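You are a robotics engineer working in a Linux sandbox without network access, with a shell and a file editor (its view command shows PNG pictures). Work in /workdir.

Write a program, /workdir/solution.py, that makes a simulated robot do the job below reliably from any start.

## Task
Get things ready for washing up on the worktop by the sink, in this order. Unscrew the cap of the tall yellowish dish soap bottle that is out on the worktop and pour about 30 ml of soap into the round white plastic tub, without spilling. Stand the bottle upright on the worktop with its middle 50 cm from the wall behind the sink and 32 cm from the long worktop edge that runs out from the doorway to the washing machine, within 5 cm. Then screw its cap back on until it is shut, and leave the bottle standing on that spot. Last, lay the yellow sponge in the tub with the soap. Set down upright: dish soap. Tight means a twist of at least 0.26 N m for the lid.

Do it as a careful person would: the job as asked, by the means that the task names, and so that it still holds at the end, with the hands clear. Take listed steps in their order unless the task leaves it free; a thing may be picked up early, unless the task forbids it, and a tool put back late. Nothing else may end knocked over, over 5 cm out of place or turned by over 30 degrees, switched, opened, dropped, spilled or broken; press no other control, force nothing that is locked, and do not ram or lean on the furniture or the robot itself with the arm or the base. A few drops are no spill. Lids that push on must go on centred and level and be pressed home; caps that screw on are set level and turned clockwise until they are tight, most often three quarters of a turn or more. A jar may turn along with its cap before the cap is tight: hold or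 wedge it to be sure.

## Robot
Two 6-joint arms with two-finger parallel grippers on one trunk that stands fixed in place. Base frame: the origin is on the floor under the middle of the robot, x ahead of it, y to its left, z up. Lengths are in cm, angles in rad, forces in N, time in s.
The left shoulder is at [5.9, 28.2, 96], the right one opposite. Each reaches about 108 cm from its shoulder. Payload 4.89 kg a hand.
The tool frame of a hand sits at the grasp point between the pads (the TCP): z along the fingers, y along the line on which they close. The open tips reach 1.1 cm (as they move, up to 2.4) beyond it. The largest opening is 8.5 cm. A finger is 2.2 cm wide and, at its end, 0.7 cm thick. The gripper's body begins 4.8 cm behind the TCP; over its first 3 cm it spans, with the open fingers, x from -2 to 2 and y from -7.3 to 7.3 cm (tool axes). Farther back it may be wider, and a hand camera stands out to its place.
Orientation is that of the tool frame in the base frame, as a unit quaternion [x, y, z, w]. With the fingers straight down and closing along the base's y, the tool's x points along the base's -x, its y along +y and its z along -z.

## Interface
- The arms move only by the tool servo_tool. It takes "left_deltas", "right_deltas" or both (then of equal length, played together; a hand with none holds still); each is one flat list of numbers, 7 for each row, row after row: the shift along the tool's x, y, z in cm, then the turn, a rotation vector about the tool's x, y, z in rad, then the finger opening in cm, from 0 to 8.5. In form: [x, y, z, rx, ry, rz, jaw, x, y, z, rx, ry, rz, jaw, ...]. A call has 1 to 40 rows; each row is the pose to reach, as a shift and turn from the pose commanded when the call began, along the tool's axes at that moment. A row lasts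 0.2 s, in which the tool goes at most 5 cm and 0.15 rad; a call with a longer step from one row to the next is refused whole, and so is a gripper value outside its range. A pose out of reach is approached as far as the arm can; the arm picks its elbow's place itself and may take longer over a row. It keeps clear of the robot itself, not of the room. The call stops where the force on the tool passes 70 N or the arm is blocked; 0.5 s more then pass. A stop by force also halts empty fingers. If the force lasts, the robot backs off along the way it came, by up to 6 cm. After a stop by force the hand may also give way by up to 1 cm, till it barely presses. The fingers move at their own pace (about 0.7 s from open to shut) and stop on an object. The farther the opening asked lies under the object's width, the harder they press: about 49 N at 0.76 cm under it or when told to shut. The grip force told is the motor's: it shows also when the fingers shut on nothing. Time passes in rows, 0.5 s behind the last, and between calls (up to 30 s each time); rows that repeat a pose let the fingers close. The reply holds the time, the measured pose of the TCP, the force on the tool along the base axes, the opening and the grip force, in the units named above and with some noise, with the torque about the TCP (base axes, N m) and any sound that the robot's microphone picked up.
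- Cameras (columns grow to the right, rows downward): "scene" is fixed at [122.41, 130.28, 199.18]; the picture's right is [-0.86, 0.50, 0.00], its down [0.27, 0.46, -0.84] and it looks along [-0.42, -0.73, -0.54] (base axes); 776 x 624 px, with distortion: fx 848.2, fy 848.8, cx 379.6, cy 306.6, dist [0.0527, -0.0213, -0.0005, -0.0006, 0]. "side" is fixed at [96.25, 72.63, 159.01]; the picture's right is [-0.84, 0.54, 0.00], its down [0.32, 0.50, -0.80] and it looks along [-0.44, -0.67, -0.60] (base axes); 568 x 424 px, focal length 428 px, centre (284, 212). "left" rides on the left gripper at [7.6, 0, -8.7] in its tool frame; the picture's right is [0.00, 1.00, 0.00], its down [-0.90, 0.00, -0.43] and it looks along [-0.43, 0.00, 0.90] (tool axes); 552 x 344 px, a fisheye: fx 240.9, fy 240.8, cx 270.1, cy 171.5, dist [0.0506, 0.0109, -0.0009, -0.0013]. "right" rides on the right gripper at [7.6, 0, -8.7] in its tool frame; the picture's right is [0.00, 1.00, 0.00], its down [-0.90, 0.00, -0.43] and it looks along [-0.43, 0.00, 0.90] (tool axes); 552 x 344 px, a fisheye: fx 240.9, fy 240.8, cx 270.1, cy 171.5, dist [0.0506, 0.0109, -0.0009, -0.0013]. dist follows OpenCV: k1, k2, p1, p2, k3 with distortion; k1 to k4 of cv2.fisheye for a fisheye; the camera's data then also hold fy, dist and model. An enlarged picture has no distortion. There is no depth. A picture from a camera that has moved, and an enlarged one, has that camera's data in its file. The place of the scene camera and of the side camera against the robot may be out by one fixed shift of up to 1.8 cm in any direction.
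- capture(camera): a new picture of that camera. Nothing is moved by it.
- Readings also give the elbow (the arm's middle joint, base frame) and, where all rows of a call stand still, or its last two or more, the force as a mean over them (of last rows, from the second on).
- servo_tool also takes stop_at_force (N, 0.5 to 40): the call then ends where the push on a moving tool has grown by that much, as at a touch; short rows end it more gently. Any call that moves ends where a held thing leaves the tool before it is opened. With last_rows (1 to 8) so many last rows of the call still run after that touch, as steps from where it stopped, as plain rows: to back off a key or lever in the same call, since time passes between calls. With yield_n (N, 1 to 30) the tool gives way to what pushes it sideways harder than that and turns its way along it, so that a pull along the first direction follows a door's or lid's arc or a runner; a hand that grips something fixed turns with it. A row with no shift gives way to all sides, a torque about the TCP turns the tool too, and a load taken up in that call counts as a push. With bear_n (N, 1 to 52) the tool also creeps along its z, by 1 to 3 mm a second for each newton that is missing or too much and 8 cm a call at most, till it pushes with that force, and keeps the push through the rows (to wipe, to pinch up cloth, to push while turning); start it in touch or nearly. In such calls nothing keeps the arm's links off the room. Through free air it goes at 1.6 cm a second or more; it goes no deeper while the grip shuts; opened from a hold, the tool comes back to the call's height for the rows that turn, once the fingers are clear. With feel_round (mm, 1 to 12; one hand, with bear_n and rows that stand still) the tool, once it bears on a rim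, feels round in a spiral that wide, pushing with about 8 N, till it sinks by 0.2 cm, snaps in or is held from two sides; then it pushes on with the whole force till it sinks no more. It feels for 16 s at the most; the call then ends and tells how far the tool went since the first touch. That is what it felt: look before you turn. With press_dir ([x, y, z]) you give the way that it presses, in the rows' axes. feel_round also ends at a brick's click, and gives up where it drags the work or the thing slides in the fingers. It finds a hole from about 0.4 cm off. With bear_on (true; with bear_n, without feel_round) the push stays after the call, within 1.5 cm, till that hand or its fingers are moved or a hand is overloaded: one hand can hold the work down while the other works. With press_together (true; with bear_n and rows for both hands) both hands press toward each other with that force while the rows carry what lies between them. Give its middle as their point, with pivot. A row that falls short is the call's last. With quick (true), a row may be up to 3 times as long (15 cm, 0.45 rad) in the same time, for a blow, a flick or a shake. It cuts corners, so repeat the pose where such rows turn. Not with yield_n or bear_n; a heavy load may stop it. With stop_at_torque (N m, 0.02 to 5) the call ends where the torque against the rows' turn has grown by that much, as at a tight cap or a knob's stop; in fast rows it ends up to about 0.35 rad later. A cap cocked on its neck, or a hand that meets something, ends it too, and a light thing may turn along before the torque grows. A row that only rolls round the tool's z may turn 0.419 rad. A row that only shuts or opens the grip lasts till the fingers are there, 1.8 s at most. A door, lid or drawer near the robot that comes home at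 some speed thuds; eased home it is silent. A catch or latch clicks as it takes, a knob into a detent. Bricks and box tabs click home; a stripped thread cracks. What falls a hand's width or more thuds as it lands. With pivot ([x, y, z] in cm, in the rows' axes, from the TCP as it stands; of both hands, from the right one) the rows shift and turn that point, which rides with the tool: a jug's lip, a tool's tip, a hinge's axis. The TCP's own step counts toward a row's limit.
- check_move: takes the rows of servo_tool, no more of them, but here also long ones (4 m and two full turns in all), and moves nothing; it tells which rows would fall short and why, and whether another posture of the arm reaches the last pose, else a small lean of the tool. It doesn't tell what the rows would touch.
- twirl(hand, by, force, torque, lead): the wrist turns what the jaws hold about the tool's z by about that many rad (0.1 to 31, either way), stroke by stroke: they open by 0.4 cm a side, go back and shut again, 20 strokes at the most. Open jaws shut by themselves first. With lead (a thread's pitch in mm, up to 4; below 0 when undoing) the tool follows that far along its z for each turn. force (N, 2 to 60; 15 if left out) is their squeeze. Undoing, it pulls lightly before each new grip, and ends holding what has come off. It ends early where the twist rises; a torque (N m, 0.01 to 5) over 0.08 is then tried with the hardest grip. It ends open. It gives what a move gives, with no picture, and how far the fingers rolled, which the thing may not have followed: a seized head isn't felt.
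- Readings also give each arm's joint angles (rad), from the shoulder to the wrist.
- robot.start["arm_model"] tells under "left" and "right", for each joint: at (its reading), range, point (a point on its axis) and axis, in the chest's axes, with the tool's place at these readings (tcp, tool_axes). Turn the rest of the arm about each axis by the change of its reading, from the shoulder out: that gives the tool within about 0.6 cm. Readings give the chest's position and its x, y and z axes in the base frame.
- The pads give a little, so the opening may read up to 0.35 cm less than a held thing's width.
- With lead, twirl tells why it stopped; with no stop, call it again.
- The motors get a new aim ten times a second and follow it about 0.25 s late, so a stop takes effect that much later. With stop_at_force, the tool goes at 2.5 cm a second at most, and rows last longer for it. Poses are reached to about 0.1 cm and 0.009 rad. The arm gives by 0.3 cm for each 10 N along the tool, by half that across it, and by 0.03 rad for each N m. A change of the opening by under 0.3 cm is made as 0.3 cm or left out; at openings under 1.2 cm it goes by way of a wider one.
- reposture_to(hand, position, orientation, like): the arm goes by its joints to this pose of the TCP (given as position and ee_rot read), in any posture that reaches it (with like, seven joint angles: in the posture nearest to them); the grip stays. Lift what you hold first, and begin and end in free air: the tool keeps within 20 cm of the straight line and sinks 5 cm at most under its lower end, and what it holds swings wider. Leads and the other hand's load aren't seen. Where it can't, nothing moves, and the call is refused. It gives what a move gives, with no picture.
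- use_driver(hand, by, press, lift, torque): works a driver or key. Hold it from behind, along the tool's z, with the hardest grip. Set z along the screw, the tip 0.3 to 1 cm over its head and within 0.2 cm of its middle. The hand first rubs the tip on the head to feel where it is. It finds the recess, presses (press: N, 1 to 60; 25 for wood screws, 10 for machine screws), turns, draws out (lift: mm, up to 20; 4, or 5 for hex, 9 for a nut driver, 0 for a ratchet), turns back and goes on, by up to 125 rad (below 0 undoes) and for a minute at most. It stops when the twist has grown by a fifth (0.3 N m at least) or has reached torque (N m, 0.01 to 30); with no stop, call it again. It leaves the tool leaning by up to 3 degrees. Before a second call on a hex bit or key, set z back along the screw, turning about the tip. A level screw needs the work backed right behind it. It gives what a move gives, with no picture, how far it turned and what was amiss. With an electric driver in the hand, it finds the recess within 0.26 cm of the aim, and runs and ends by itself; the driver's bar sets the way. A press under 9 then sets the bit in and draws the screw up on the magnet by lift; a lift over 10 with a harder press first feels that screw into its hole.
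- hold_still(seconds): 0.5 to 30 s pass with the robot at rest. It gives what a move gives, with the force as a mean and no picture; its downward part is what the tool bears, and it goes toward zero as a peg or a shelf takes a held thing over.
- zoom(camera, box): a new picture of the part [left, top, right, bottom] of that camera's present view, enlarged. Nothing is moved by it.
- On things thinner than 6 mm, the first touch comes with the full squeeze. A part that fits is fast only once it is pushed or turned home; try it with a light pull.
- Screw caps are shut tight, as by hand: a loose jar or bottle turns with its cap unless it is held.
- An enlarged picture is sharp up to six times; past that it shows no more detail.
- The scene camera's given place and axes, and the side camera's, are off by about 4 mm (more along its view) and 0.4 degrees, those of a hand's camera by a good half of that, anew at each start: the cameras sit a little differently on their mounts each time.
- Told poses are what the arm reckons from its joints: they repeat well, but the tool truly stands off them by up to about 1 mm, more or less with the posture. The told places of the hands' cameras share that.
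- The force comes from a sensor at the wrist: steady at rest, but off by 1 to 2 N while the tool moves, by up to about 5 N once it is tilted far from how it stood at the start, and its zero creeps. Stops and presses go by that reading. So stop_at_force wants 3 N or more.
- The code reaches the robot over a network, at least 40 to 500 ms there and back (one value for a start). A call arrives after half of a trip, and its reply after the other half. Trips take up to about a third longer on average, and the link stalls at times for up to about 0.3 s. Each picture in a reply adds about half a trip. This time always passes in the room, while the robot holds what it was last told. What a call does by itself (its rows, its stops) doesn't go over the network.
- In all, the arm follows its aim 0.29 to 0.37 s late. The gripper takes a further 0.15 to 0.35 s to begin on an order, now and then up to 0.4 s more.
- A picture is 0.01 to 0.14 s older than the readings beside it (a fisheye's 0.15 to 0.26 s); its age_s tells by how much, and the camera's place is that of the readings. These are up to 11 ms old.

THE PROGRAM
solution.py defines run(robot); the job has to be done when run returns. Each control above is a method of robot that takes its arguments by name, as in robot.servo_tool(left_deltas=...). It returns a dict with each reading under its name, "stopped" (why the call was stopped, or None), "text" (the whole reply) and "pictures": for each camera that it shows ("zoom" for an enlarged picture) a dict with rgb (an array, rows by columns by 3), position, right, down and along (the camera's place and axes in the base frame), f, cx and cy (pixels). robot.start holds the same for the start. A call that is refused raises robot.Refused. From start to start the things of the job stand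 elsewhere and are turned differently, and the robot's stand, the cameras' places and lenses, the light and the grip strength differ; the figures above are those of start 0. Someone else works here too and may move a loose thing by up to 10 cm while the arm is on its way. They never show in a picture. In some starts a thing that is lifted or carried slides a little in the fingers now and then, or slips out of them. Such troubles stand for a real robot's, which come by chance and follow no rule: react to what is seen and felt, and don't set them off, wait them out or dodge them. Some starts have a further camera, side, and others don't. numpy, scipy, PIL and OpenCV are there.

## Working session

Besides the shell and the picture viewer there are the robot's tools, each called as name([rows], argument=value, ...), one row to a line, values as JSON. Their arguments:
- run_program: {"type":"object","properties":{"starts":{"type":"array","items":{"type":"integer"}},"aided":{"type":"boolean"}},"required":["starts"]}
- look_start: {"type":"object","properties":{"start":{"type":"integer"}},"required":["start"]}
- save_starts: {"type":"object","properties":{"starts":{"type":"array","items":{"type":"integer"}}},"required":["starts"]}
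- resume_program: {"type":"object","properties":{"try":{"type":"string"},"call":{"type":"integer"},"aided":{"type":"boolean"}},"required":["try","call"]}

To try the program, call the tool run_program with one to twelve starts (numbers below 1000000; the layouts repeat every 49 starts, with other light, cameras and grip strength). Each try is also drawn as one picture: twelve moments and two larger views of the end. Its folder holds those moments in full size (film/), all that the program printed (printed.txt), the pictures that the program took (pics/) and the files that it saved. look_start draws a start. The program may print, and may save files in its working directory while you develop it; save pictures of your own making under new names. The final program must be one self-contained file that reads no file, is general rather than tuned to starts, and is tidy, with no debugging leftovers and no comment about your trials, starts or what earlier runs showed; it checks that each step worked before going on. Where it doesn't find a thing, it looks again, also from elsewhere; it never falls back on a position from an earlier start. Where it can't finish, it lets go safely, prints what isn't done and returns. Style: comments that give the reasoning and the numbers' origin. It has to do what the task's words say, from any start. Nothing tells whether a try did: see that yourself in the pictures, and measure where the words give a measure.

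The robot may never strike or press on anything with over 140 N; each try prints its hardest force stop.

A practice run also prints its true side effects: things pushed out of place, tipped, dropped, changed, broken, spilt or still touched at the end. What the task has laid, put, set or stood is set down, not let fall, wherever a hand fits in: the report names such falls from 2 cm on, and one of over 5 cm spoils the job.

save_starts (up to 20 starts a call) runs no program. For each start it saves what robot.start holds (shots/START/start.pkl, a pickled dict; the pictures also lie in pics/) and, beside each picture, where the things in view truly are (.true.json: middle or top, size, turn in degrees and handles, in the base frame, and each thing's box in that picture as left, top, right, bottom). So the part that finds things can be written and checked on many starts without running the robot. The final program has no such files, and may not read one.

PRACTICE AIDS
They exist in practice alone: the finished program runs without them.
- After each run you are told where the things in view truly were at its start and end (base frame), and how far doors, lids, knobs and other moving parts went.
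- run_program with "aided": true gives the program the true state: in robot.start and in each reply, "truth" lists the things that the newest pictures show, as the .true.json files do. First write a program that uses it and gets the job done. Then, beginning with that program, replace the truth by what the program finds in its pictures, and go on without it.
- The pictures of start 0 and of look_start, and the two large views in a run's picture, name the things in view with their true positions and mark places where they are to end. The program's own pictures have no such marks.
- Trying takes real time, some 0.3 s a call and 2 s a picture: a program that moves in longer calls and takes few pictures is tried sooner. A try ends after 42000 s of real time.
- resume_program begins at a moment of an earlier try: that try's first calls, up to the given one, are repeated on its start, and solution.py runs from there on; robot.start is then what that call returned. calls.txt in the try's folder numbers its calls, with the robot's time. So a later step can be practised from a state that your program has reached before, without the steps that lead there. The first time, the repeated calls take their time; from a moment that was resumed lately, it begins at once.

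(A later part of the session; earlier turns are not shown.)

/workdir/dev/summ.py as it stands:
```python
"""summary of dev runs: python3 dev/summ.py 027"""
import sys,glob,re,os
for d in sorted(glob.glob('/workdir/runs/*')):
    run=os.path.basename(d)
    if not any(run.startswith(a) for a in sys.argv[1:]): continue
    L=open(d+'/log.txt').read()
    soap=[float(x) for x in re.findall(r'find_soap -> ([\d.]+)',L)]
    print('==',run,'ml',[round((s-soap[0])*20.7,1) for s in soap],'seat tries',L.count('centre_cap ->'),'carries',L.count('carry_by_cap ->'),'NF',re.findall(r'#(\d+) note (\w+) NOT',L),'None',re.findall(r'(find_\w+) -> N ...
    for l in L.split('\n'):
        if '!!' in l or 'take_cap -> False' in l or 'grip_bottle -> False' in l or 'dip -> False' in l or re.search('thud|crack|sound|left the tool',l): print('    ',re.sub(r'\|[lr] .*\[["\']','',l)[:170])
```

run_program(starts=[101,102,103,105,106,108,110,111,112,114,115,118], aided=true)

```text
start 101: the program ran to its end; ended at 418 s after 175 calls; force stops 0; side effects: none; picture: runs/027_start101/film.png
truly, at the start (base frame, cm): dish soap middle [74.9, 35.1, 101.0], turned 78.0 degrees; food tub middle [59.8, 0.5, 93.5], turned 111.0 degrees; sink side worktop top [74.0, 6.0, 90.0], turned 180.0 degrees; sponge middle [65.0, -23.5, 93.0]; lid middle [74.9, 35.1, 111.5], turned 78.0 degrees; cleaning cloth middle [63.5, -21.9, 90.7], its own corners [[73.4, -10.7, 90.4], [71.1, -16.3, 90.8], [61.7, -32.4, 90.2], [71.9, -31.3, 90.3]], 60% lying open
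truly, at the end (base frame, cm): dish soap middle [80.1, 15.0, 101.0], turned 14.0 degrees; food tub middle [59.6, 0.8, 93.5], turned 109.0 degrees; sink side worktop top [74.0, 6.0, 90.0], turned 180.0 degrees; sponge middle [59.6, 0.8, 92.6]; cleaning cloth middle [63.5, -21.9, 90.7], its own corners [[73.4, -10.6, 90.4], [71.0, -16.2, 90.8], [61.7, -32.4, 90.2], [71.9, -31.3, 90.3]], 60% lying open
truly, parts that move: coffee mill crank turns from 0 (shut) to 360 (open) degrees: -0 at the start, -0 to -0 on the way, -0 at the end; citrus press lever turns from 0 (shut) to 76 (open) degrees: -0 at the start, -0 to -0 on the way, -0 at the end; coffee mill drawer slides from 0 (shut) to 75 (open) mm: -0 at the start, -0 to -0 on the way, -0 at the end; spray trigger turns from 0 (shut) to 20 (open) degrees: -0 at the start, -0 to -0 on the way, -0 at the end
Done, with 29 ml poured.

start 102: the program ran to its end; ended at 397 s after 178 calls; force stops 0; side effects: none; picture: runs/027_start102/film.png
truly, at the start (base frame, cm): dish soap middle [79.4, 29.9, 101.0], turned -139.0 degrees; food tub middle [70.9, 8.8, 93.5], turned 148.0 degrees; sink side worktop top [79.0, -4.0, 90.0], turned 180.0 degrees; sponge middle [70.0, -33.5, 93.0]
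truly, at the end (base frame, cm): dish soap middle [84.3, 4.7, 101.0], turned -166.0 degrees; food tub middle [70.8, 9.0, 93.5], turned 149.0 degrees; sink side worktop top [79.0, -4.0, 90.0], turned 180.0 degrees; sponge middle [70.9, 9.0, 92.7]; cleaning cloth middle [68.4, -32.0, 90.7], its own corners [[78.4, -20.6, 90.4], [76.0, -26.3, 90.8], [66.6, -42.4, 90.2], [76.8, -41.4, 90.3]], 60% lying open
truly, parts that move: coffee mill crank turns from 0 (shut) to 360 (open) degrees: -0 at the start, -0 to -0 on the way, -0 at the end; citrus press lever turns from 0 (shut) to 76 (open) degrees: -0 at the start, -0 to -0 on the way, -0 at the end; coffee mill drawer slides from 0 (shut) to 75 (open) mm: -0 at the start, -0 to -0 on the way, -0 at the end; spray trigger turns from 0 (shut) to 20 (open) degrees: -0 at the start, -0 to -0 on the way, -0 at the end
Done, with 28 ml poured.

start 103: the program ran to its end; ended at 363 s after 172 calls; force stops 0; side effects: none; picture: runs/027_start103/film.png
truly, at the start (base frame, cm): dish soap middle [68.3, 32.7, 101.0], turned 10.0 degrees; food tub middle [67.3, -9.5, 93.5], turned 15.0 degrees; sink side worktop top [69.0, -4.0, 90.0], turned -180.0 degrees; sponge middle [60.0, -33.5, 93.0]; lid middle [68.3, 32.7, 111.5], turned 10.0 degrees
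truly, at the end (base frame, cm): dish soap middle [75.5, 5.1, 101.0], turned 15.0 degrees; food tub middle [67.1, -8.9, 93.5], turned 15.0 degrees; sink side worktop top [69.0, -4.0, 90.0], turned -180.0 degrees; sponge middle [67.1, -8.9, 92.7]; cleaning cloth middle [59.0, -32.0, 90.7], its own corners [[68.8, -20.5, 90.4], [66.5, -26.2, 90.8], [56.8, -42.3, 90.2], [67.4, -41.3, 90.3]], 60% lying open; lid middle [75.5, 5.1, 111.6], turned 42.0 degrees
truly, parts that move: coffee mill crank turns from 0 (shut) to 360 (open) degrees: -0 at the start, -0 to -0 on the way, -0 at the end; citrus press lever turns from 0 (shut) to 76 (open) degrees: -0 at the start, -0 to -0 on the way, -0 at the end; coffee mill drawer slides from 0 (shut) to 75 (open) mm: -0 at the start, -0 to -0 on the way, -0 at the end; bread grater crank turns from 0 (shut) to 360 (open) degrees: -0 at the start, -0 to -0 on the way, -0 at the end; spray trigger turns from 0 (shut) to 20 (open) degrees: -0 at the start, -0 to -0 on the way, -0 at the end
Done, with 28 ml poured.

start 105: the program ran to its end; ended at 403 s after 173 calls; force stops 0; side effects: none; picture: runs/027_start105/film.png
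truly, at the start (base frame, cm): dish soap middle [69.4, 30.7, 101.0], turned 106.0 degrees; food tub middle [54.4, 0.7, 93.5], turned 6.0 degrees; sink side worktop top [69.0, 1.0, 90.0], turned 180.0 degrees; sponge middle [60.0, -28.5, 93.0]; lid middle [69.4, 30.7, 111.5], turned 106.0 degrees; water glass middle [76.0, 48.5, 94.8], turned 180.0 degrees; coffee mill crank middle [85.0, 53.2, 109.4], turned to -0.0 degrees (shut 0.0, open 360.0)
truly, at the end (base frame, cm): dish soap middle [75.3, 9.9, 101.0], turned 22.0 degrees; food tub middle [54.5, 1.1, 93.5], turned 8.0 degrees; sink side worktop top [69.0, 1.0, 90.0], turned 180.0 degrees; sponge middle [54.6, 1.1, 92.8]; cleaning cloth middle [58.5, -26.9, 90.7], its own corners [[68.4, -15.6, 90.4], [66.1, -21.2, 90.8], [56.7, -37.4, 90.2], [66.9, -36.3, 90.3]], 60% lying open; full kitchen roll middle [74.2, -30.5, 100.7], turned 180.0 degrees; lid middle [75.3, 9.9, 111.6], turned 51.0 degrees
truly, parts that move: coffee mill crank turns from 0 (shut) to 360 (open) degrees: -0 at the start, -0 to -0 on the way, -0 at the end; citrus press lever turns from 0 (shut) to 76 (open) degrees: -0 at the start, -0 to -0 on the way, -0 at the end; coffee mill drawer slides from 0 (shut) to 75 (open) mm: -0 at the start, -0 to -0 on the way, -0 at the end; spray trigger turns from 0 (shut) to 20 (open) degrees: -0 at the start, -0 to -0 on the way, -0 at the end
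Done, with 30 ml poured.

start 106: the program ran to its end; ended at 391 s after 162 calls; force stops 0; side effects: dish soap/cap on the floor; picture: runs/027_start106/film.png
truly, at the start (base frame, cm): dish soap middle [74.2, 36.8, 101.0], turned 110.0 degrees; food tub middle [59.7, -4.3, 93.5], turned 155.0 degrees; sink side worktop top [79.0, -4.0, 90.0], turned 180.0 degrees; sponge middle [70.0, -33.5, 93.0]
truly, at the end (base frame, cm): dish soap middle [70.7, -8.3, 101.0], turned 26.0 degrees; food tub middle [59.7, -4.3, 93.5], turned 155.0 degrees; sink side worktop top [79.0, -4.0, 90.0], turned 180.0 degrees; sponge middle [70.0, -33.5, 93.0]; cleaning cloth middle [68.5, -31.9, 90.7], its own corners [[78.4, -20.7, 90.4], [76.1, -26.3, 90.8], [66.7, -42.4, 90.2], [76.9, -41.4, 90.3]], 60% lying open
truly, parts that move: coffee mill crank turns from 0 (shut) to 360 (open) degrees: -0 at the start, -0 to -0 on the way, -0 at the end; citrus press lever turns from 0 (shut) to 76 (open) degrees: -0 at the start, -0 to -0 on the way, -0 at the end; coffee mill drawer slides from 0 (shut) to 75 (open) mm: -0 at the start, -0 to -0 on the way, -0 at the end; spray trigger turns from 0 (shut) to 20 (open) degrees: -0 at the start, -0 to -0 on the way, -0 at the end
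Stopped, since there is no room to take the cap. Not done: screw the cap on, lay the sponge in the tub, check the bottle's spot

start 108: the program ran to its end; ended at 368 s after 174 calls; force stops 0; side effects: none; picture: runs/027_start108/film.png
truly, at the start (base frame, cm): dish soap middle [78.5, 31.0, 101.0], turned -178.0 degrees; food tub middle [85.1, -10.0, 93.5], turned 23.0 degrees; sink side worktop top [74.0, 1.0, 90.0], turned 180.0 degrees; sponge middle [65.0, -28.5, 93.0]
truly, at the end (base frame, cm): dish soap middle [80.0, 10.2, 101.0], turned -158.0 degrees; food tub middle [84.7, -9.9, 93.5], turned 23.0 degrees; sink side worktop top [74.0, 1.0, 90.0], turned 180.0 degrees; sponge middle [84.6, -9.9, 93.1]; cleaning cloth middle [63.7, -27.0, 90.7], its own corners [[73.5, -15.5, 90.4], [71.3, -21.3, 90.8], [61.8, -37.4, 90.2], [72.1, -36.3, 90.3]], 60% lying open
truly, parts that move: coffee mill crank turns from 0 (shut) to 360 (open) degrees: -0 at the start, -0 to -0 on the way, -0 at the end; citrus press lever turns from 0 (shut) to 76 (open) degrees: -0 at the start, -0 to -0 on the way, -0 at the end; coffee mill drawer slides from 0 (shut) to 75 (open) mm: -0 at the start, -0 to -0 on the way, -0 at the end; spray trigger turns from 0 (shut) to 20 (open) degrees: -0 at the start, -0 to -0 on the way, -0 at the end
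Done, with 32 ml poured.

start 110: the program ran to its end; ended at 150 s after 71 calls; force stops 0; side effects: none; picture: runs/027_start110/film.png
truly, at the start (base frame, cm): dish soap middle [70.9, 41.3, 101.0], turned 175.0 degrees; food tub middle [66.3, 3.9, 93.5], turned -85.0 degrees; sink side worktop top [74.0, 6.0, 90.0], turned 180.0 degrees; sponge middle [65.0, -23.5, 93.0]; lid middle [70.9, 41.3, 111.5], turned 175.0 degrees
truly, at the end (base frame, cm): dish soap middle [66.5, 35.0, 101.0], turned -128.0 degrees; food tub middle [66.3, 3.9, 93.5], turned -85.0 degrees; sink side worktop top [74.0, 6.0, 90.0], turned 180.0 degrees; sponge middle [65.0, -23.5, 93.0]; cleaning cloth middle [63.5, -21.9, 90.7], its own corners [[73.4, -10.7, 90.4], [71.1, -16.3, 90.8], [61.7, -32.4, 90.2], [71.9, -31.3, 90.3]], 60% lying open
truly, parts that move: coffee mill crank turns from 0 (shut) to 360 (open) degrees: -0 at the start, -0 to -0 on the way, -0 at the end; citrus press lever turns from 0 (shut) to 76 (open) degrees: -0 at the start, -0 to -0 on the way, -0 at the end; coffee mill drawer slides from 0 (shut) to 75 (open) mm: -0 at the start, -0 to -0 on the way, -0 at the end
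Stopped, since the bottle slipped out. Not done: pour 30 ml of soap, stand the bottle on its spot, screw the cap on, lay the sponge in the tub, check the bottle's spot

start 111: the program ran to its end; ended at 380 s after 177 calls; force stops 0; side effects: none; picture: runs/027_start111/film.png
truly, at the start (base frame, cm): dish soap middle [71.9, 36.9, 101.0], turned -77.0 degrees; food tub middle [64.5, 8.7, 93.5], turned -69.0 degrees; sink side worktop top [79.0, -4.0, 90.0], turned 180.0 degrees; sponge middle [70.0, -33.5, 93.0]; lid middle [71.9, 36.9, 111.5], turned -77.0 degrees
truly, at the end (base frame, cm): dish soap middle [85.1, 5.3, 101.0], turned -168.0 degrees; food tub middle [64.6, 8.9, 93.5], turned -69.0 degrees; sink side worktop top [79.0, -4.0, 90.0], turned 180.0 degrees; sponge middle [64.5, 8.9, 92.7]; cleaning cloth middle [68.2, -32.0, 90.7], its own corners [[78.3, -20.7, 90.4], [75.8, -26.4, 90.8], [66.2, -42.4, 90.2], [76.4, -41.5, 90.3]], 60% lying open
truly, parts that move: coffee mill crank turns from 0 (shut) to 360 (open) degrees: -0 at the start, -0 to -0 on the way, -0 at the end; coffee mill drawer slides from 0 (shut) to 75 (open) mm: -0 at the start, -0 to -0 on the way, -0 at the end; citrus press lever turns from 0 (shut) to 76 (open) degrees: -0 at the start, -0 to -0 on the way, -0 at the end; spray trigger turns from 0 (shut) to 20 (open) degrees: -0 at the start, -0 to -0 on the way, -0 at the end
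Done, with 30 ml poured.

start 112: the program ran to its end; ended at 379 s after 172 calls; force stops 0; side effects: none; picture: runs/027_start112/film.png
truly, at the start (base frame, cm): dish soap middle [66.0, 28.7, 101.0], turned 107.0 degrees; food tub middle [80.1, -9.2, 93.5], turned 0.0 degrees; sink side worktop top [74.0, -4.0, 90.0], turned -180.0 degrees; sponge middle [65.0, -33.5, 93.0]; lid middle [66.0, 28.7, 111.5], turned 107.0 degrees
truly, at the end (base frame, cm): dish soap middle [79.6, 4.5, 101.0], turned 18.0 degrees; food tub middle [79.4, -9.0, 93.5], turned 0.0 degrees; sink side worktop top [74.0, -4.0, 90.0], turned -180.0 degrees; sponge middle [79.4, -9.0, 92.8]; cleaning cloth middle [63.4, -31.9, 90.7], its own corners [[73.4, -20.6, 90.4], [70.9, -26.3, 90.8], [61.5, -42.3, 90.2], [71.7, -41.3, 90.3]], 60% lying open; lid middle [79.6, 4.5, 111.6], turned 54.0 degrees
truly, parts that move: coffee mill crank turns from 0 (shut) to 360 (open) degrees: -0 at the start, -0 to -0 on the way, -0 at the end; citrus press lever turns from 0 (shut) to 76 (open) degrees: -0 at the start, -0 to -0 on the way, -0 at the end; coffee mill drawer slides from 0 (shut) to 75 (open) mm: -0 at the start, -0 to -0 on the way, -0 at the end; spray trigger turns from 0 (shut) to 20 (open) degrees: -0 at the start, -0 to -0 on the way, -0 at the end
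Done, with 31 ml poured.

start 114: the program ran to its end; ended at 396 s after 178 calls; force stops 0; side effects: none; picture: runs/027_start114/film.png
truly, at the start (base frame, cm): dish soap middle [75.1, 42.8, 101.0], turned 83.0 degrees; food tub middle [60.5, 8.3, 93.5], turned 123.0 degrees; sink side worktop top [79.0, 6.0, 90.0], turned 180.0 degrees; sponge middle [70.0, -23.5, 93.0]; lid middle [75.1, 42.8, 111.5], turned 83.0 degrees
truly, at the end (base frame, cm): dish soap middle [84.3, 15.3, 101.0], turned 23.0 degrees; food tub middle [60.4, 8.8, 93.5], turned 123.0 degrees; sink side worktop top [79.0, 6.0, 90.0], turned 180.0 degrees; sponge middle [60.5, 8.8, 92.7]; cleaning cloth middle [68.5, -21.9, 90.7], its own corners [[78.4, -10.6, 90.4], [76.0, -16.2, 90.8], [66.7, -32.4, 90.2], [76.9, -31.3, 90.3]], 60% lying open
truly, parts that move: coffee mill crank turns from 0 (shut) to 360 (open) degrees: -0 at the start, -0 to -0 on the way, -0 at the end; citrus press lever turns from 0 (shut) to 76 (open) degrees: -0 at the start, -0 to -0 on the way, -0 at the end; coffee mill drawer slides from 0 (shut) to 75 (open) mm: -0 at the start, -0 to -0 on the way, -0 at the end; spray trigger turns from 0 (shut) to 20 (open) degrees: -0 at the start, -0 to -0 on the way, -0 at the end
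Done, with 31 ml poured.

start 115: the program ran to its end; ended at 436 s after 177 calls; force stops 0; side effects: none; picture: runs/027_start115/film.png
truly, at the start (base frame, cm): dish soap middle [70.9, 32.1, 101.0], turned 143.0 degrees; food tub middle [49.5, -4.9, 93.5], turned -107.0 degrees; sink side worktop top [69.0, 1.0, 90.0], turned 180.0 degrees; sponge middle [60.0, -28.5, 93.0]; lid middle [70.9, 32.1, 111.5], turned 143.0 degrees
truly, at the end (base frame, cm): dish soap middle [74.7, 10.1, 101.0], turned -159.0 degrees; food tub middle [49.3, -4.4, 93.5], turned -108.0 degrees; sink side worktop top [69.0, 1.0, 90.0], turned 180.0 degrees; sponge middle [49.3, -4.4, 92.7]; cleaning cloth middle [58.7, -26.9, 90.7], its own corners [[68.5, -15.4, 90.4], [66.2, -21.2, 90.8], [56.8, -37.4, 90.2], [67.2, -36.2, 90.3]], 60% lying open; full kitchen roll middle [74.2, -30.5, 100.7], turned 180.0 degrees; lid middle [74.7, 10.1, 111.6], turned -134.0 degrees
truly, parts that move: coffee mill crank turns from 0 (shut) to 360 (open) degrees: -0 at the start, -0 to -0 on the way, -0 at the end; citrus press lever turns from 0 (shut) to 76 (open) degrees: -0 at the start, -0 to -0 on the way, -0 at the end; coffee mill drawer slides from 0 (shut) to 75 (open) mm: -0 at the start, -0 to -0 on the way, -0 at the end; spray trigger turns from 0 (shut) to 20 (open) degrees: -0 at the start, -0 to -0 on the way, -0 at the end
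Done, with 27 ml poured.

start 118: the program ran to its end; ended at 150 s after 70 calls; force stops 0; side effects: none; picture: runs/027_start118/film.png
truly, at the start (base frame, cm): dish soap middle [68.4, 47.9, 101.0], turned 83.0 degrees; food tub middle [87.7, -5.0, 93.5], turned 119.0 degrees; sink side worktop top [74.0, 6.0, 90.0], turned 180.0 degrees; sponge middle [65.0, -23.5, 93.0]; lid middle [68.4, 47.9, 111.5], turned 83.0 degrees
truly, at the end (base frame, cm): dish soap middle [60.1, 35.3, 101.0], turned 46.0 degrees; food tub middle [87.7, -5.0, 93.5], turned 119.0 degrees; sink side worktop top [74.0, 6.0, 90.0], turned 180.0 degrees; sponge middle [65.0, -23.5, 93.0]; cleaning cloth middle [63.5, -21.9, 90.7], its own corners [[73.4, -10.7, 90.4], [71.1, -16.3, 90.8], [61.7, -32.4, 90.2], [71.9, -31.3, 90.3]], 60% lying open
truly, parts that move: coffee mill crank turns from 0 (shut) to 360 (open) degrees: -0 at the start, -0 to -0 on the way, -0 at the end; coffee mill drawer slides from 0 (shut) to 75 (open) mm: -0 at the start, -0 to -0 on the way, -0 at the end; citrus press lever turns from 0 (shut) to 76 (open) degrees: -0 at the start, -0 to -0 on the way, -0 at the end
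Stopped, since the bottle slipped out. Not done: pour 30 ml of soap, stand the bottle on its spot, screw the cap on, lay the sponge in the tub, check the bottle's spot
```

```bash
cd /workdir; python3 dev/summ.py 027; for s in 110 118; do echo == $s; tail -n 32 runs/027_start$s/log.txt | cut -c1-330; done
```

```text
== 027_start101 ml [0.0, 17.0, 29.4] seat tries 1 carries 1 NF [('6', 'bottle'), ('10', 'bottle')] None [] tight ['True'] settle ['True']
== 027_start102 ml [0.0, 16.1, 27.7] seat tries 1 carries 1 NF [('6', 'bottle'), ('10', 'bottle')] None [] tight ['True'] settle ['True']
== 027_start103 ml [0.0, 17.8, 28.2] seat tries 1 carries 1 NF [] None [] tight ['True'] settle ['True']
== 027_start105 ml [0.0, 15.3, 29.8] seat tries 1 carries 1 NF [('168', 'bottle')] None [] tight ['True'] settle ['True']
== 027_start106 ml [0.0, 22.8, 32.7] seat tries 0 carries 1 NF [('106', 'cap'), ('108', 'cap'), ('110', 'cap'), ('112', 'cap'), ('114', 'cap'), ('125', 'cap'), ('127', 'cap'), ('129', 'cap'), ('131', 'cap'), ('133', 'cap'), ('135', 'cap'), ('137', 'cap'), ('149', 'cap'), ('151', 'cap'), ('153', 'cap'), ('155', 'cap')] None [] tight [] settle []
        #104 240.0 heard: thud', 'stopped in row 25 (left hand): the held thing left the tool; the commanded pose is now the measured one']
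     #104 240s seat_cap !! the cap slipped out
        #105 242.0 heard: thud, thud']
     #114 260s search !! the cap is not in sight
     #137 321s search !! the cap is not in sight
     #158 375s reach_cap !! there is no room to take the cap
     #158 375s recover_cap !! there is no room to take the cap
     #158 375s shut !! there is no room to take the cap
== 027_start108 ml [0.0, 24.4, 36.0] seat tries 1 carries 1 NF [] None [] tight ['True'] settle ['True']
== 027_start110 ml [] seat tries 0 carries 1 NF [] None [] tight [] settle []
        #66 137.8 stopped in row 5 (right hand): the held thing left the tool; the commanded pose is now the measured one']
     #67 142s pour !! the bottle slipped out
== 027_start111 ml [0.0, 15.7, 30.2] seat tries 1 carries 1 NF [('172', 'bottle')] None [] tight ['True'] settle ['True']
== 027_start112 ml [0.0, 17.4, 31.0] seat tries 1 carries 1 NF [('167', 'bottle')] None [] tight ['True'] settle ['True']
== 027_start114 ml [0.0, 17.0, 30.6] seat tries 2 carries 1 NF [('173', 'bottle')] None [] tight ['True'] settle ['True']
== 027_start115 ml [0.0, 15.7, 27.3] seat tries 1 carries 1 NF [('6', 'bottle'), ('10', 'bottle'), ('172', 'bottle')] None [] tight ['True'] settle ['True']
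== 027_start118 ml [] seat tries 0 carries 1 NF [] None [] tight [] settle []
        #66 139.3 stopped in row 5 (right hand): the held thing left the tool; the commanded pose is now the measured one']
     #66 139s lift_bottle !! the bottle slipped out
     #66 139s pour !! the bottle slipped out
== 110
   #56 113.7 |l [68.01, 37.24, 113.34] F[-0.4, -2.5, 0.7] T[-0.04, -0.01, -0.02] w3.16 g44.2 
   ~lid now [68.7, 37.6, 112.7] 152.0 1
   #57 115.4 |l [68.06, 37.27, 114.13] F[-1.1, -0.6, 0.1] T[-0.03, -0.04, -0.04] w3.16 g44.0 
   ~lid now [68.6, 37.6, 115.7] 152.0 1
   #58 117.1 |l [68.01, 37.28, 117.13] F[-0.1, -0.1, -0.1] T[0.03, -0.01, -0.01] w3.16 g43.4 
#58 117s lift_cap -> None
#58 117s loosen -> None
   ~lid now [57.9, 40.1, 93.0] 118.0 1
   #59 123.2 |l [57.16, 40.15, 94.52] F[-0.3, 0.2, 0.5] T[-0.01, -0.03, 0.01] w3.16 g44.3 
   ~lid now [57.9, 40.1, 91.0] 118.0 1
   #60 126.2 |l [57.17, 40.16, 92.48] F[-0.7, 0.2, 0.8] T[0.0, -0.07, 0.01] w3.16 g44.3 |r [68.61, 37.25, 102.3] F[0.3, -6.3, -0.8] T[0.25, -0.09, 0.56] w4.28 g41.6 ["stopped in row 12 (left hand): the force on the tool changed by as much as was asked; the commanded pose now lies on the row's line, as far along as the tool got"]
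   #61 128.1 |l [57.18, 40.15, 92.48] F[-0.9, 0.2, 0.5] T[-0.03, -0.09, 0.0] w6.53 g0.0 
   #62 129.7 |l [55.09, 40.24, 98.09] F[-0.3, 0.0, 0.3] T[0.02, -0.04, -0.02] w6.53 g0.0 
   #63 note cap err [-0.29 -0.09  0.  ] [57.51 39.91 90.8 ] [0. 0. 1.]
#63 130s put_cap_down -> None
#63 130s unscrew -> None
   #64 134.6 |l [30.14, 37.98, 128.07] F[-0.3, -0.1, 0.4] T[0.01, -0.04, 0.0] w6.53 g0.0 
   ~dish soap now [68.7, 37.4, 102.5] -128.0 0
   #65 136.0 |r [68.59, 37.27, 103.84] F[0.0, -6.3, -4.0] T[0.29, -0.14, 0.52] w4.25 g40.9 
   ~dish soap now [66.7, 34.9, 101.0] -126.0 2
   #66 137.8 |l [30.13, 37.97, 128.07] F[-0.5, -0.2, 0.3] T[0.02, -0.07, 0.01] w6.53 g0.0 |r [66.13, 34.08, 106.46] F[0.0, -5.6, -0.8] T[0.37, -0.25, 0.48] w3.37 g2.9 ['stopped in row 5 (right hand): the held thing left the tool; the commanded pose is now the measured one']
#66 138s lift_bottle -> None
#66 138s plan_pour -> (array([66.1,  3.8, 97. ]), np.float64(0.5813638070162831))
   #67 142.5 |r [56.04, 10.07, 110.6] F[0.5, -5.6, -1.1] T[0.22, -0.16, 0.67] w3.26 g0.0 
#67 142s pour !! the bottle slipped out
   #68 144.2 |r [56.04, 10.06, 110.6] F[0.3, -5.5, -1.0] T[0.21, -0.15, 0.63] w8.53 g0.1 
   #69 146.4 |r [46.13, 3.5, 112.15] F[0.0, -6.2, -1.5] T[0.28, -0.21, 0.7] w8.53 g0.0 
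   #70 149.3 |r [37.9, -12.01, 112.12] F[0.5, -5.1, -1.7] T[0.29, -0.21, 0.6] w8.53 g0.2 
#70 149s let_go -> None
   #71 150.4 |l [30.04, 38.0, 127.98] F[-0.2, -0.1, 0.7] T[0.01, -0.03, -0.01] w6.53 g0.0 
#71 150s give_up -> None
   lid [57.8, 40.0, 90.8] 119.0 0 bottle [66.5, 35.0, 101.0] -128.0 0
== 118
   #55 110.2 |l [62.0, 38.41, 113.33] F[-0.9, -0.2, 0.8] T[-0.1, -0.02, 0.0] w3.16 g50.2 
#55 110s regrip_cap -> [ 62.42  37.94 111.68]
   #56 114.6 |l [61.92, 37.72, 113.45] F[-1.1, -3.8, 3.3] T[-0.1, -0.01, -0.04] w3.16 g49.5 
   ~lid now [62.6, 38.2, 112.6] -34.0 1
   #57 116.4 |l [61.97, 37.72, 114.1] F[-1.9, -1.5, 0.1] T[0.02, -0.04, -0.02] w3.16 g50.0 
   ~lid now [62.6, 38.2, 115.6] -34.0 1
   #58 118.1 |l [61.94, 37.75, 117.15] F[-1.1, -0.5, 0.8] T[0.06, -0.12, -0.02] w3.16 g50.0 
#58 118s lift_cap -> None
#58 118s loosen -> None
   ~lid now [61.9, 52.7, 93.0] -55.0 1
   #59 124.8 |l [61.16, 52.48, 94.5] F[-1.2, 0.1, 0.4] T[-0.02, -0.13, -0.03] w3.16 g49.6 
   ~lid now [61.9, 52.7, 91.1] -55.0 1
   #60 127.7 |l [61.19, 52.46, 92.56] F[-0.9, 0.4, 1.5] T[-0.02, -0.13, -0.04] w3.16 g49.9 |r [62.58, 37.77, 102.43] F[-1.2, -0.4, 0.0] T[0.01, -0.13, -0.09] w4.23 g44.4 ["stopped in row 12 (left hand): the force on the tool changed by as much as was asked; the commanded pose now lies on the row's line, as far along as the tool 
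   #61 129.3 |l [61.19, 52.46, 92.56] F[-1.3, 0.1, 0.7] T[-0.01, -0.12, -0.02] w6.53 g0.1 
   #62 130.8 |l [59.15, 52.1, 98.17] F[-0.8, -0.1, 0.5] T[0.02, -0.07, -0.02] w6.55 g0.0 
   #63 note cap err [-0.1   0.05  0.  ] [61.8  52.85 90.8 ] [0. 0. 1.]
#63 131s put_cap_down -> None
#63 131s unscrew -> None
   #64 136.2 |l [29.93, 38.1, 128.04] F[-0.2, -0.5, 0.4] T[0.08, -0.02, -0.01] w6.55 g0.0 
   ~dish soap now [62.6, 37.8, 102.5] 46.0 1
   #65 137.5 |r [62.6, 37.79, 103.87] F[-0.3, 0.1, -2.3] T[0.0, -0.1, -0.03] w4.23 g44.6 
   ~dish soap now [60.1, 35.3, 101.0] 46.0 0
   #66 139.3 |l [29.95, 38.1, 128.04] F[0.0, -0.3, 0.3] T[0.05, -0.01, -0.01] w6.53 g0.0 |r [59.71, 34.99, 106.46] F[-0.6, 0.0, 0.6] T[-0.03, -0.07, -0.08] w3.31 g0.1 ['stopped in row 5 (right hand): the held thing left the tool; the commanded pose is now the measured one']
#66 139s lift_bottle !! the bottle slipped out
#66 139s pour !! the bottle slipped out
   #67 141.5 |r [59.7, 34.99, 106.45] F[-0.8, 0.4, 0.2] T[-0.02, -0.08, -0.12] w8.53 g0.1 
   #68 143.6 |r [51.12, 26.74, 108.07] F[-0.9, 0.4, 0.4] T[-0.03, -0.06, -0.11] w8.53 g0.0 
   #69 149.0 |r [38.12, -12.0, 112.01] F[-0.4, 0.2, 0.2] T[-0.01, -0.07, -0.05] w8.53 g0.1 
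#69 149s let_go -> None
   #70 150.0 |l [29.96, 38.01, 128.05] F[0.4, -0.1, 0.7] T[0.03, 0.05, 0.0] w6.53 g0.1 
#70 150s give_up -> None
   lid [61.9, 52.8, 90.8] -55.0 0 bottle [60.1, 35.3, 101.0] 46.0 0
```

```bash
cd /workdir && awk '/stand_at_goal ->/{f=1} f' runs/027_start106/log.txt | cut -c1-260 | head -70
```

```text
#95 219s stand_at_goal -> None
   #96 223.6 |l [59.99, 38.63, 98.24] F[-0.7, 0.8, 1.1] T[-0.08, -0.05, -0.01] w6.51 g0.0 
   #97 note cap err [ 0.08 -0.01  0.  ] [62.68 38.49 90.8 ] [0. 0. 1.]
#97 224s hover -> None
   #98 225.4 |l [60.04, 38.66, 98.28] F[-0.6, 0.6, 0.4] T[-0.04, -0.06, 0.01] w6.47 g0.0 
   #99 228.8 |l [62.18, 38.5, 92.67] F[-0.2, 1.0, 1.2] T[-0.1, 0.04, -0.01] w6.51 g0.0 
   #100 note cap err [0.05 0.02 0.  ] [62.65 38.52 90.8 ] [0. 0. 1.]
   #101 230.4 |l [62.14, 38.61, 92.66] F[-0.3, 0.6, 1.0] T[-0.03, 0.01, 0.01] w6.51 g0.1 
   #102 232.5 |l [62.14, 38.61, 92.68] F[-0.6, 0.8, 0.6] T[-0.06, -0.07, 0.0] w3.11 g49.0 
#102 232s take_cap -> True
   ~lid now [62.6, 38.6, 93.8] -57.0 0
   #103 234.3 |l [62.14, 38.59, 95.69] F[-0.1, 0.3, -0.6] T[0.0, -0.05, 0.0] w3.11 g48.9 
#103 234s lift_cap -> None
#103 234s pick_cap -> (np.True_, np.float64(0.3490658503988659))
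   #104 240.0 |l [67.37, 30.85, 117.95] F[-0.1, 0.6, 0.3] T[-0.04, 0.01, 0.0] w1.99 g0.1 |r [84.95, 5.65, 102.32] F[-0.4, -5.2, 0.4] T[0.06, 0.06, 0.63] w4.2 g39.9 ['heard: thud', 'stopped in row 25 (left hand): the held thing left the tool; the commanded pose
#104 240s seat_cap !! the cap slipped out
   #105 242.0 |l [67.36, 30.86, 117.98] F[-0.2, 0.9, 0.2] T[-0.08, 0.0, -0.01] w6.54 g0.0 ['heard: thud, thud']
   #106 note cap NOT FOUND
   #107 245.7 |l [55.86, 13.54, 132.36] F[-0.4, 0.9, 0.4] T[-0.07, -0.03, -0.01] w6.54 g0.0 
   #108 note cap NOT FOUND
   #109 251.5 |l [53.01, 37.62, 126.23] F[0.5, 0.3, 0.6] T[0.02, 0.09, 0.02] w6.54 g0.0 
   #110 note cap NOT FOUND
   #111 256.4 |l [68.75, 8.67, 122.3] F[-0.5, 1.7, -0.3] T[-0.18, -0.07, -0.05] w6.54 g0.1 
   #112 note cap NOT FOUND
   #113 260.4 |l [73.48, 34.69, 122.2] F[-0.2, 0.8, 0.2] T[-0.06, -0.03, 0.03] w6.54 g0.0 
   #114 note cap NOT FOUND
#114 260s search !! the cap is not in sight
   ~dish soap now [84.6, 5.5, 102.5] 29.0 0
   #115 262.2 |r [84.92, 5.61, 103.83] F[-0.7, -5.6, -2.0] T[0.08, 0.05, 0.65] w4.2 g40.6 
   ~dish soap now [80.9, 4.1, 105.1] 29.0 0
   #116 264.1 |r [81.22, 4.26, 106.38] F[-0.5, -5.4, -1.9] T[0.09, 0.08, 0.65] w4.2 g40.5 
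#116 264s lift_bottle -> None
   #117 269.6 |l [30.01, 37.98, 128.0] F[-0.5, 0.7, 0.3] T[-0.08, -0.08, 0.01] w6.54 g0.2 
   ~dish soap now [62.7, 39.4, 104.0] 53.0 0
   #118 276.1 |r [62.95, 39.58, 105.26] F[-1.3, -6.1, -2.0] T[0.1, 0.04, 0.45] w4.2 g40.1 
      find_round -> [ 63.25  39.45 112.97] [0.4 0. ]
#119 276s see_bottle -> None
   #120 279.6 |r [62.69, 39.79, 104.97] F[-1.5, -6.2, -2.2] T[0.11, 0.02, 0.44] w4.2 g39.8 
   ~dish soap now [62.5, 39.6, 101.0] 53.0 0
   #121 283.4 |l [30.01, 37.97, 128.0] F[-0.4, 0.4, 0.3] T[-0.04, -0.07, 0.01] w6.54 g0.0 |r [62.77, 39.81, 102.32] F[-1.1, -5.9, 0.3] T[0.11, 0.03, 0.45] w4.2 g40.5 ["stopped in row 15 (right hand): the force on the tool changed by as much as was asked; the c
   #122 285.2 |r [62.72, 39.77, 102.32] F[-1.5, -5.8, -0.2] T[0.09, 0.03, 0.4] w8.5 g0.0 
   #123 286.3 |r [62.92, 39.55, 102.33] F[-1.8, -6.2, -0.2] T[0.1, 0.02, 0.39] w8.5 g0.0 
   #124 288.4 |r [62.91, 39.54, 102.31] F[-1.9, -6.1, -0.2] T[0.12, 0.05, 0.4] w4.2 g41.6 
#124 288s grip_bottle -> True
#124 288s stand_bottle -> None
   #125 note cap NOT FOUND
   #126 293.3 |l [55.77, 13.57, 132.31] F[-0.7, 0.7, 0.1] T[-0.05, -0.09, -0.01] w6.54 g0.1 
   #127 note cap NOT FOUND
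   #128 297.1 |l [64.41, 3.24, 120.91] F[-0.6, 0.5, -0.1] T[-0.03, -0.06, 0.07] w6.54 g0.0 
   #129 note cap NOT FOUND
   #130 304.4 |l [53.0, 37.62, 126.45] F[0.2, 0.4, 0.1] T[0.0, 0.01, 0.02] w6.54 g0.0 
   #131 note cap NOT FOUND
   #132 309.1 |l [68.71, 8.67, 122.19] F[-0.5, 0.8, 0.4] T[-0.05, -0.03, -0.01] w6.54 g0.2 
   #133 note cap NOT FOUND
   #134 314.5 |l [73.41, 34.7, 122.45] F[-0.6, 0.4, -0.8] T[-0.09, -0.11, 0.05] w6.54 g0.1 
   #135 note cap NOT FOUND
   #136 321.2 |l [65.39, -9.59, 115.64] F[-1.1, 0.5, -0.8] T[-0.12, -0.12, 0.13] w6.54 g0.0 
   #137 note cap NOT FOUND
#137 321s search !! the cap is not in sight
   ~dish soap now [62.8, 39.5, 102.5] 53.0 0
   #138 324.7 |r [62.93, 39.54, 103.83] F[-1.7, -6.3, -3.0] T[0.17, -0.07, 0.4] w4.2 g42.2 
   ~dish soap now [60.0, 36.7, 105.1] 53.0 0
   #139 326.5 |r [60.06, 36.78, 106.37] F[-1.5, -6.2, -2.7] T[0.15, -0.01, 0.43] w4.2 g41.4 
#139 326s lift_bottle -> None
   #140 335.9 |l [30.01, 38.04, 127.91] F[-0.4, 0.8, 0.3] T[-0.1, -0.07, 0.01] w6.54 g0.1 
   ~dish soap now [70.8, -8.5, 106.4] 26.0 0
   #141 344.9 |r [70.92, -8.46, 107.71] F[-0.7, -5.3, -1.8] T[0.07, 0.08, 0.66] w4.2 g41.9 
   ~dish soap now [70.9, -8.5, 104.0] 26.0 1
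   #142 346.1 |r [70.98, -8.43, 105.34] F[-0.8, -5.6, -1.6] T[0.08, 0.1, 0.68] w4.2 g41.4 
      find_round -> [ 71.47  -8.6  113.01] [ 0.9 -0. ]
```

```bash
cd /workdir && grep -l "left the tool" runs/*/log.txt runs/*/printed.txt; for f in $(grep -l "left the tool" runs/01[3-9]*/log.txt); do echo == $f; grep -B4 -A3 "left the tool" $f | cut -c1-200; done; for s in 101 102 103 105 106 108 111 112 114 115; do echo == $s; grep -A1 "find_round" runs/027_start$s/log.txt | grep find_round | head -4 | cut -c22-80 | tr '\n' ' '; echo; done
```

```text
runs/015_start6/log.txt
runs/027_start106/log.txt
runs/027_start110/log.txt
runs/027_start118/log.txt
runs/014_start11/printed.txt
runs/014_start6/printed.txt
== runs/015_start6/log.txt
   #89 185.2 |l [64.91, 33.91, 95.63] F[0.4, -1.0, -1.8] T[0.12, -0.04, 0.03] w3.11 g49.9 
#89 185s lift_cap -> None
#89 185s pick_cap -> 0.3490658503988659
   ~lid now [66.2, 31.0, 90.9] 126.0 3
   #90 189.7 |l [66.21, 31.32, 117.97] F[0.6, -1.1, -1.3] T[0.12, 0.02, 0.03] w2.0 g0.0 |r [79.95, 4.84, 102.28] F[-3.5, -1.2, -2.2] T[0.22, -0.39, -0.01] w4.22 g43.7 ['heard: thud', 'stopped in row 2
#90 190s seat_cap !! the cap slipped out
   #91 191.7 |l [66.17, 31.32, 117.96] F[1.1, -1.0, -1.6] T[0.12, 0.05, 0.04] w6.47 g0.1 
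   #92 note cap err [ 0.07 -0.19  0.  ] [66.07 31.01 90.8 ] [0. 0. 1.]
== 101
 49.86   6.61 118.21] [0. 0.]  49.79   6.42 118.51] [ 0.2 -0.3]  49.88   6.27 118.56] [ 0.3 -0.1]  80.21  15.14 113.38] [-0.2  0.4] 
== 102
 59.97  13.4  118.85] [-1.4 -1.4]  60.51  13.97 118.54] [-0.1  0.2]  60.49  13.82 118.47] [-0.1 -0.2]  84.2    4.62 113.29] [-0.   0.1] 
== 103
 57.51  -2.45 118.33] [-0.1  0.6]  57.46  -2.64 118.  ] [-1.4 -1.1]  57.52  -2.54 118.07] [-1.6 -0.3]  75.21   5.08 113.19] [ 0.5 -0.1] 
== 105
 42.9    5.14 118.66] [ 0.3 -0.2]  43.22   5.01 118.52] [0.2 0.3]  43.19   4.93 118.51] [ 0.1 -0.3]  74.98   9.65 113.26] [-0.   0.3] 
== 106
 50.18   1.54 118.33] [ 0.1 -0.6]  49.69   1.5  118.43] [-0.2 -0.2]  49.54   1.48 118.26] [-1.7 -1.5]  84.87   5.64 112.98] [0.5 0.5] 
== 108
 81.3    0.96 118.48] [ 0.9 -0.1]  81.5    0.87 118.48] [-0.2 -0.1]  81.51   0.88 118.54] [0.1 0. ]  79.91  10.13 113.04] [-0.2  0.2] 
== 111
 53.77  13.15 118.35] [ 0.3 -0.1]  52.32  12.08 117.95] [-4.3 -3.1]  52.32  12.08 117.95] [-4.1 -3. ]  53.67  13.11 118.5 ] [ 0.3 -0.3] 
== 112
 71.38  -1.35 118.51] [ 0.3 -0.3]  71.14  -1.6  118.42] [ 0.  -0.2]  71.16  -1.57 118.53] [0.1 0.1]  79.64   4.88 113.12] [-0.3  0. ] 
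== 114
 49.69  12.83 118.48] [0.4 0. ]  49.85  12.56 118.52] [ 0.1 -0. ]  49.81  12.64 118.5 ] [-0.2  0.1]  84.29  15.34 113.24] [-0.2  0.2] 
== 115
 39.12   0.52 118.65] [1.1 1.6]  39.61   0.66 118.48] [1.  0.6]  39.28   0.6  118.46] [-0.2  0.2]  74.54   9.95 113.16] [-1.7 -0.7] 
```

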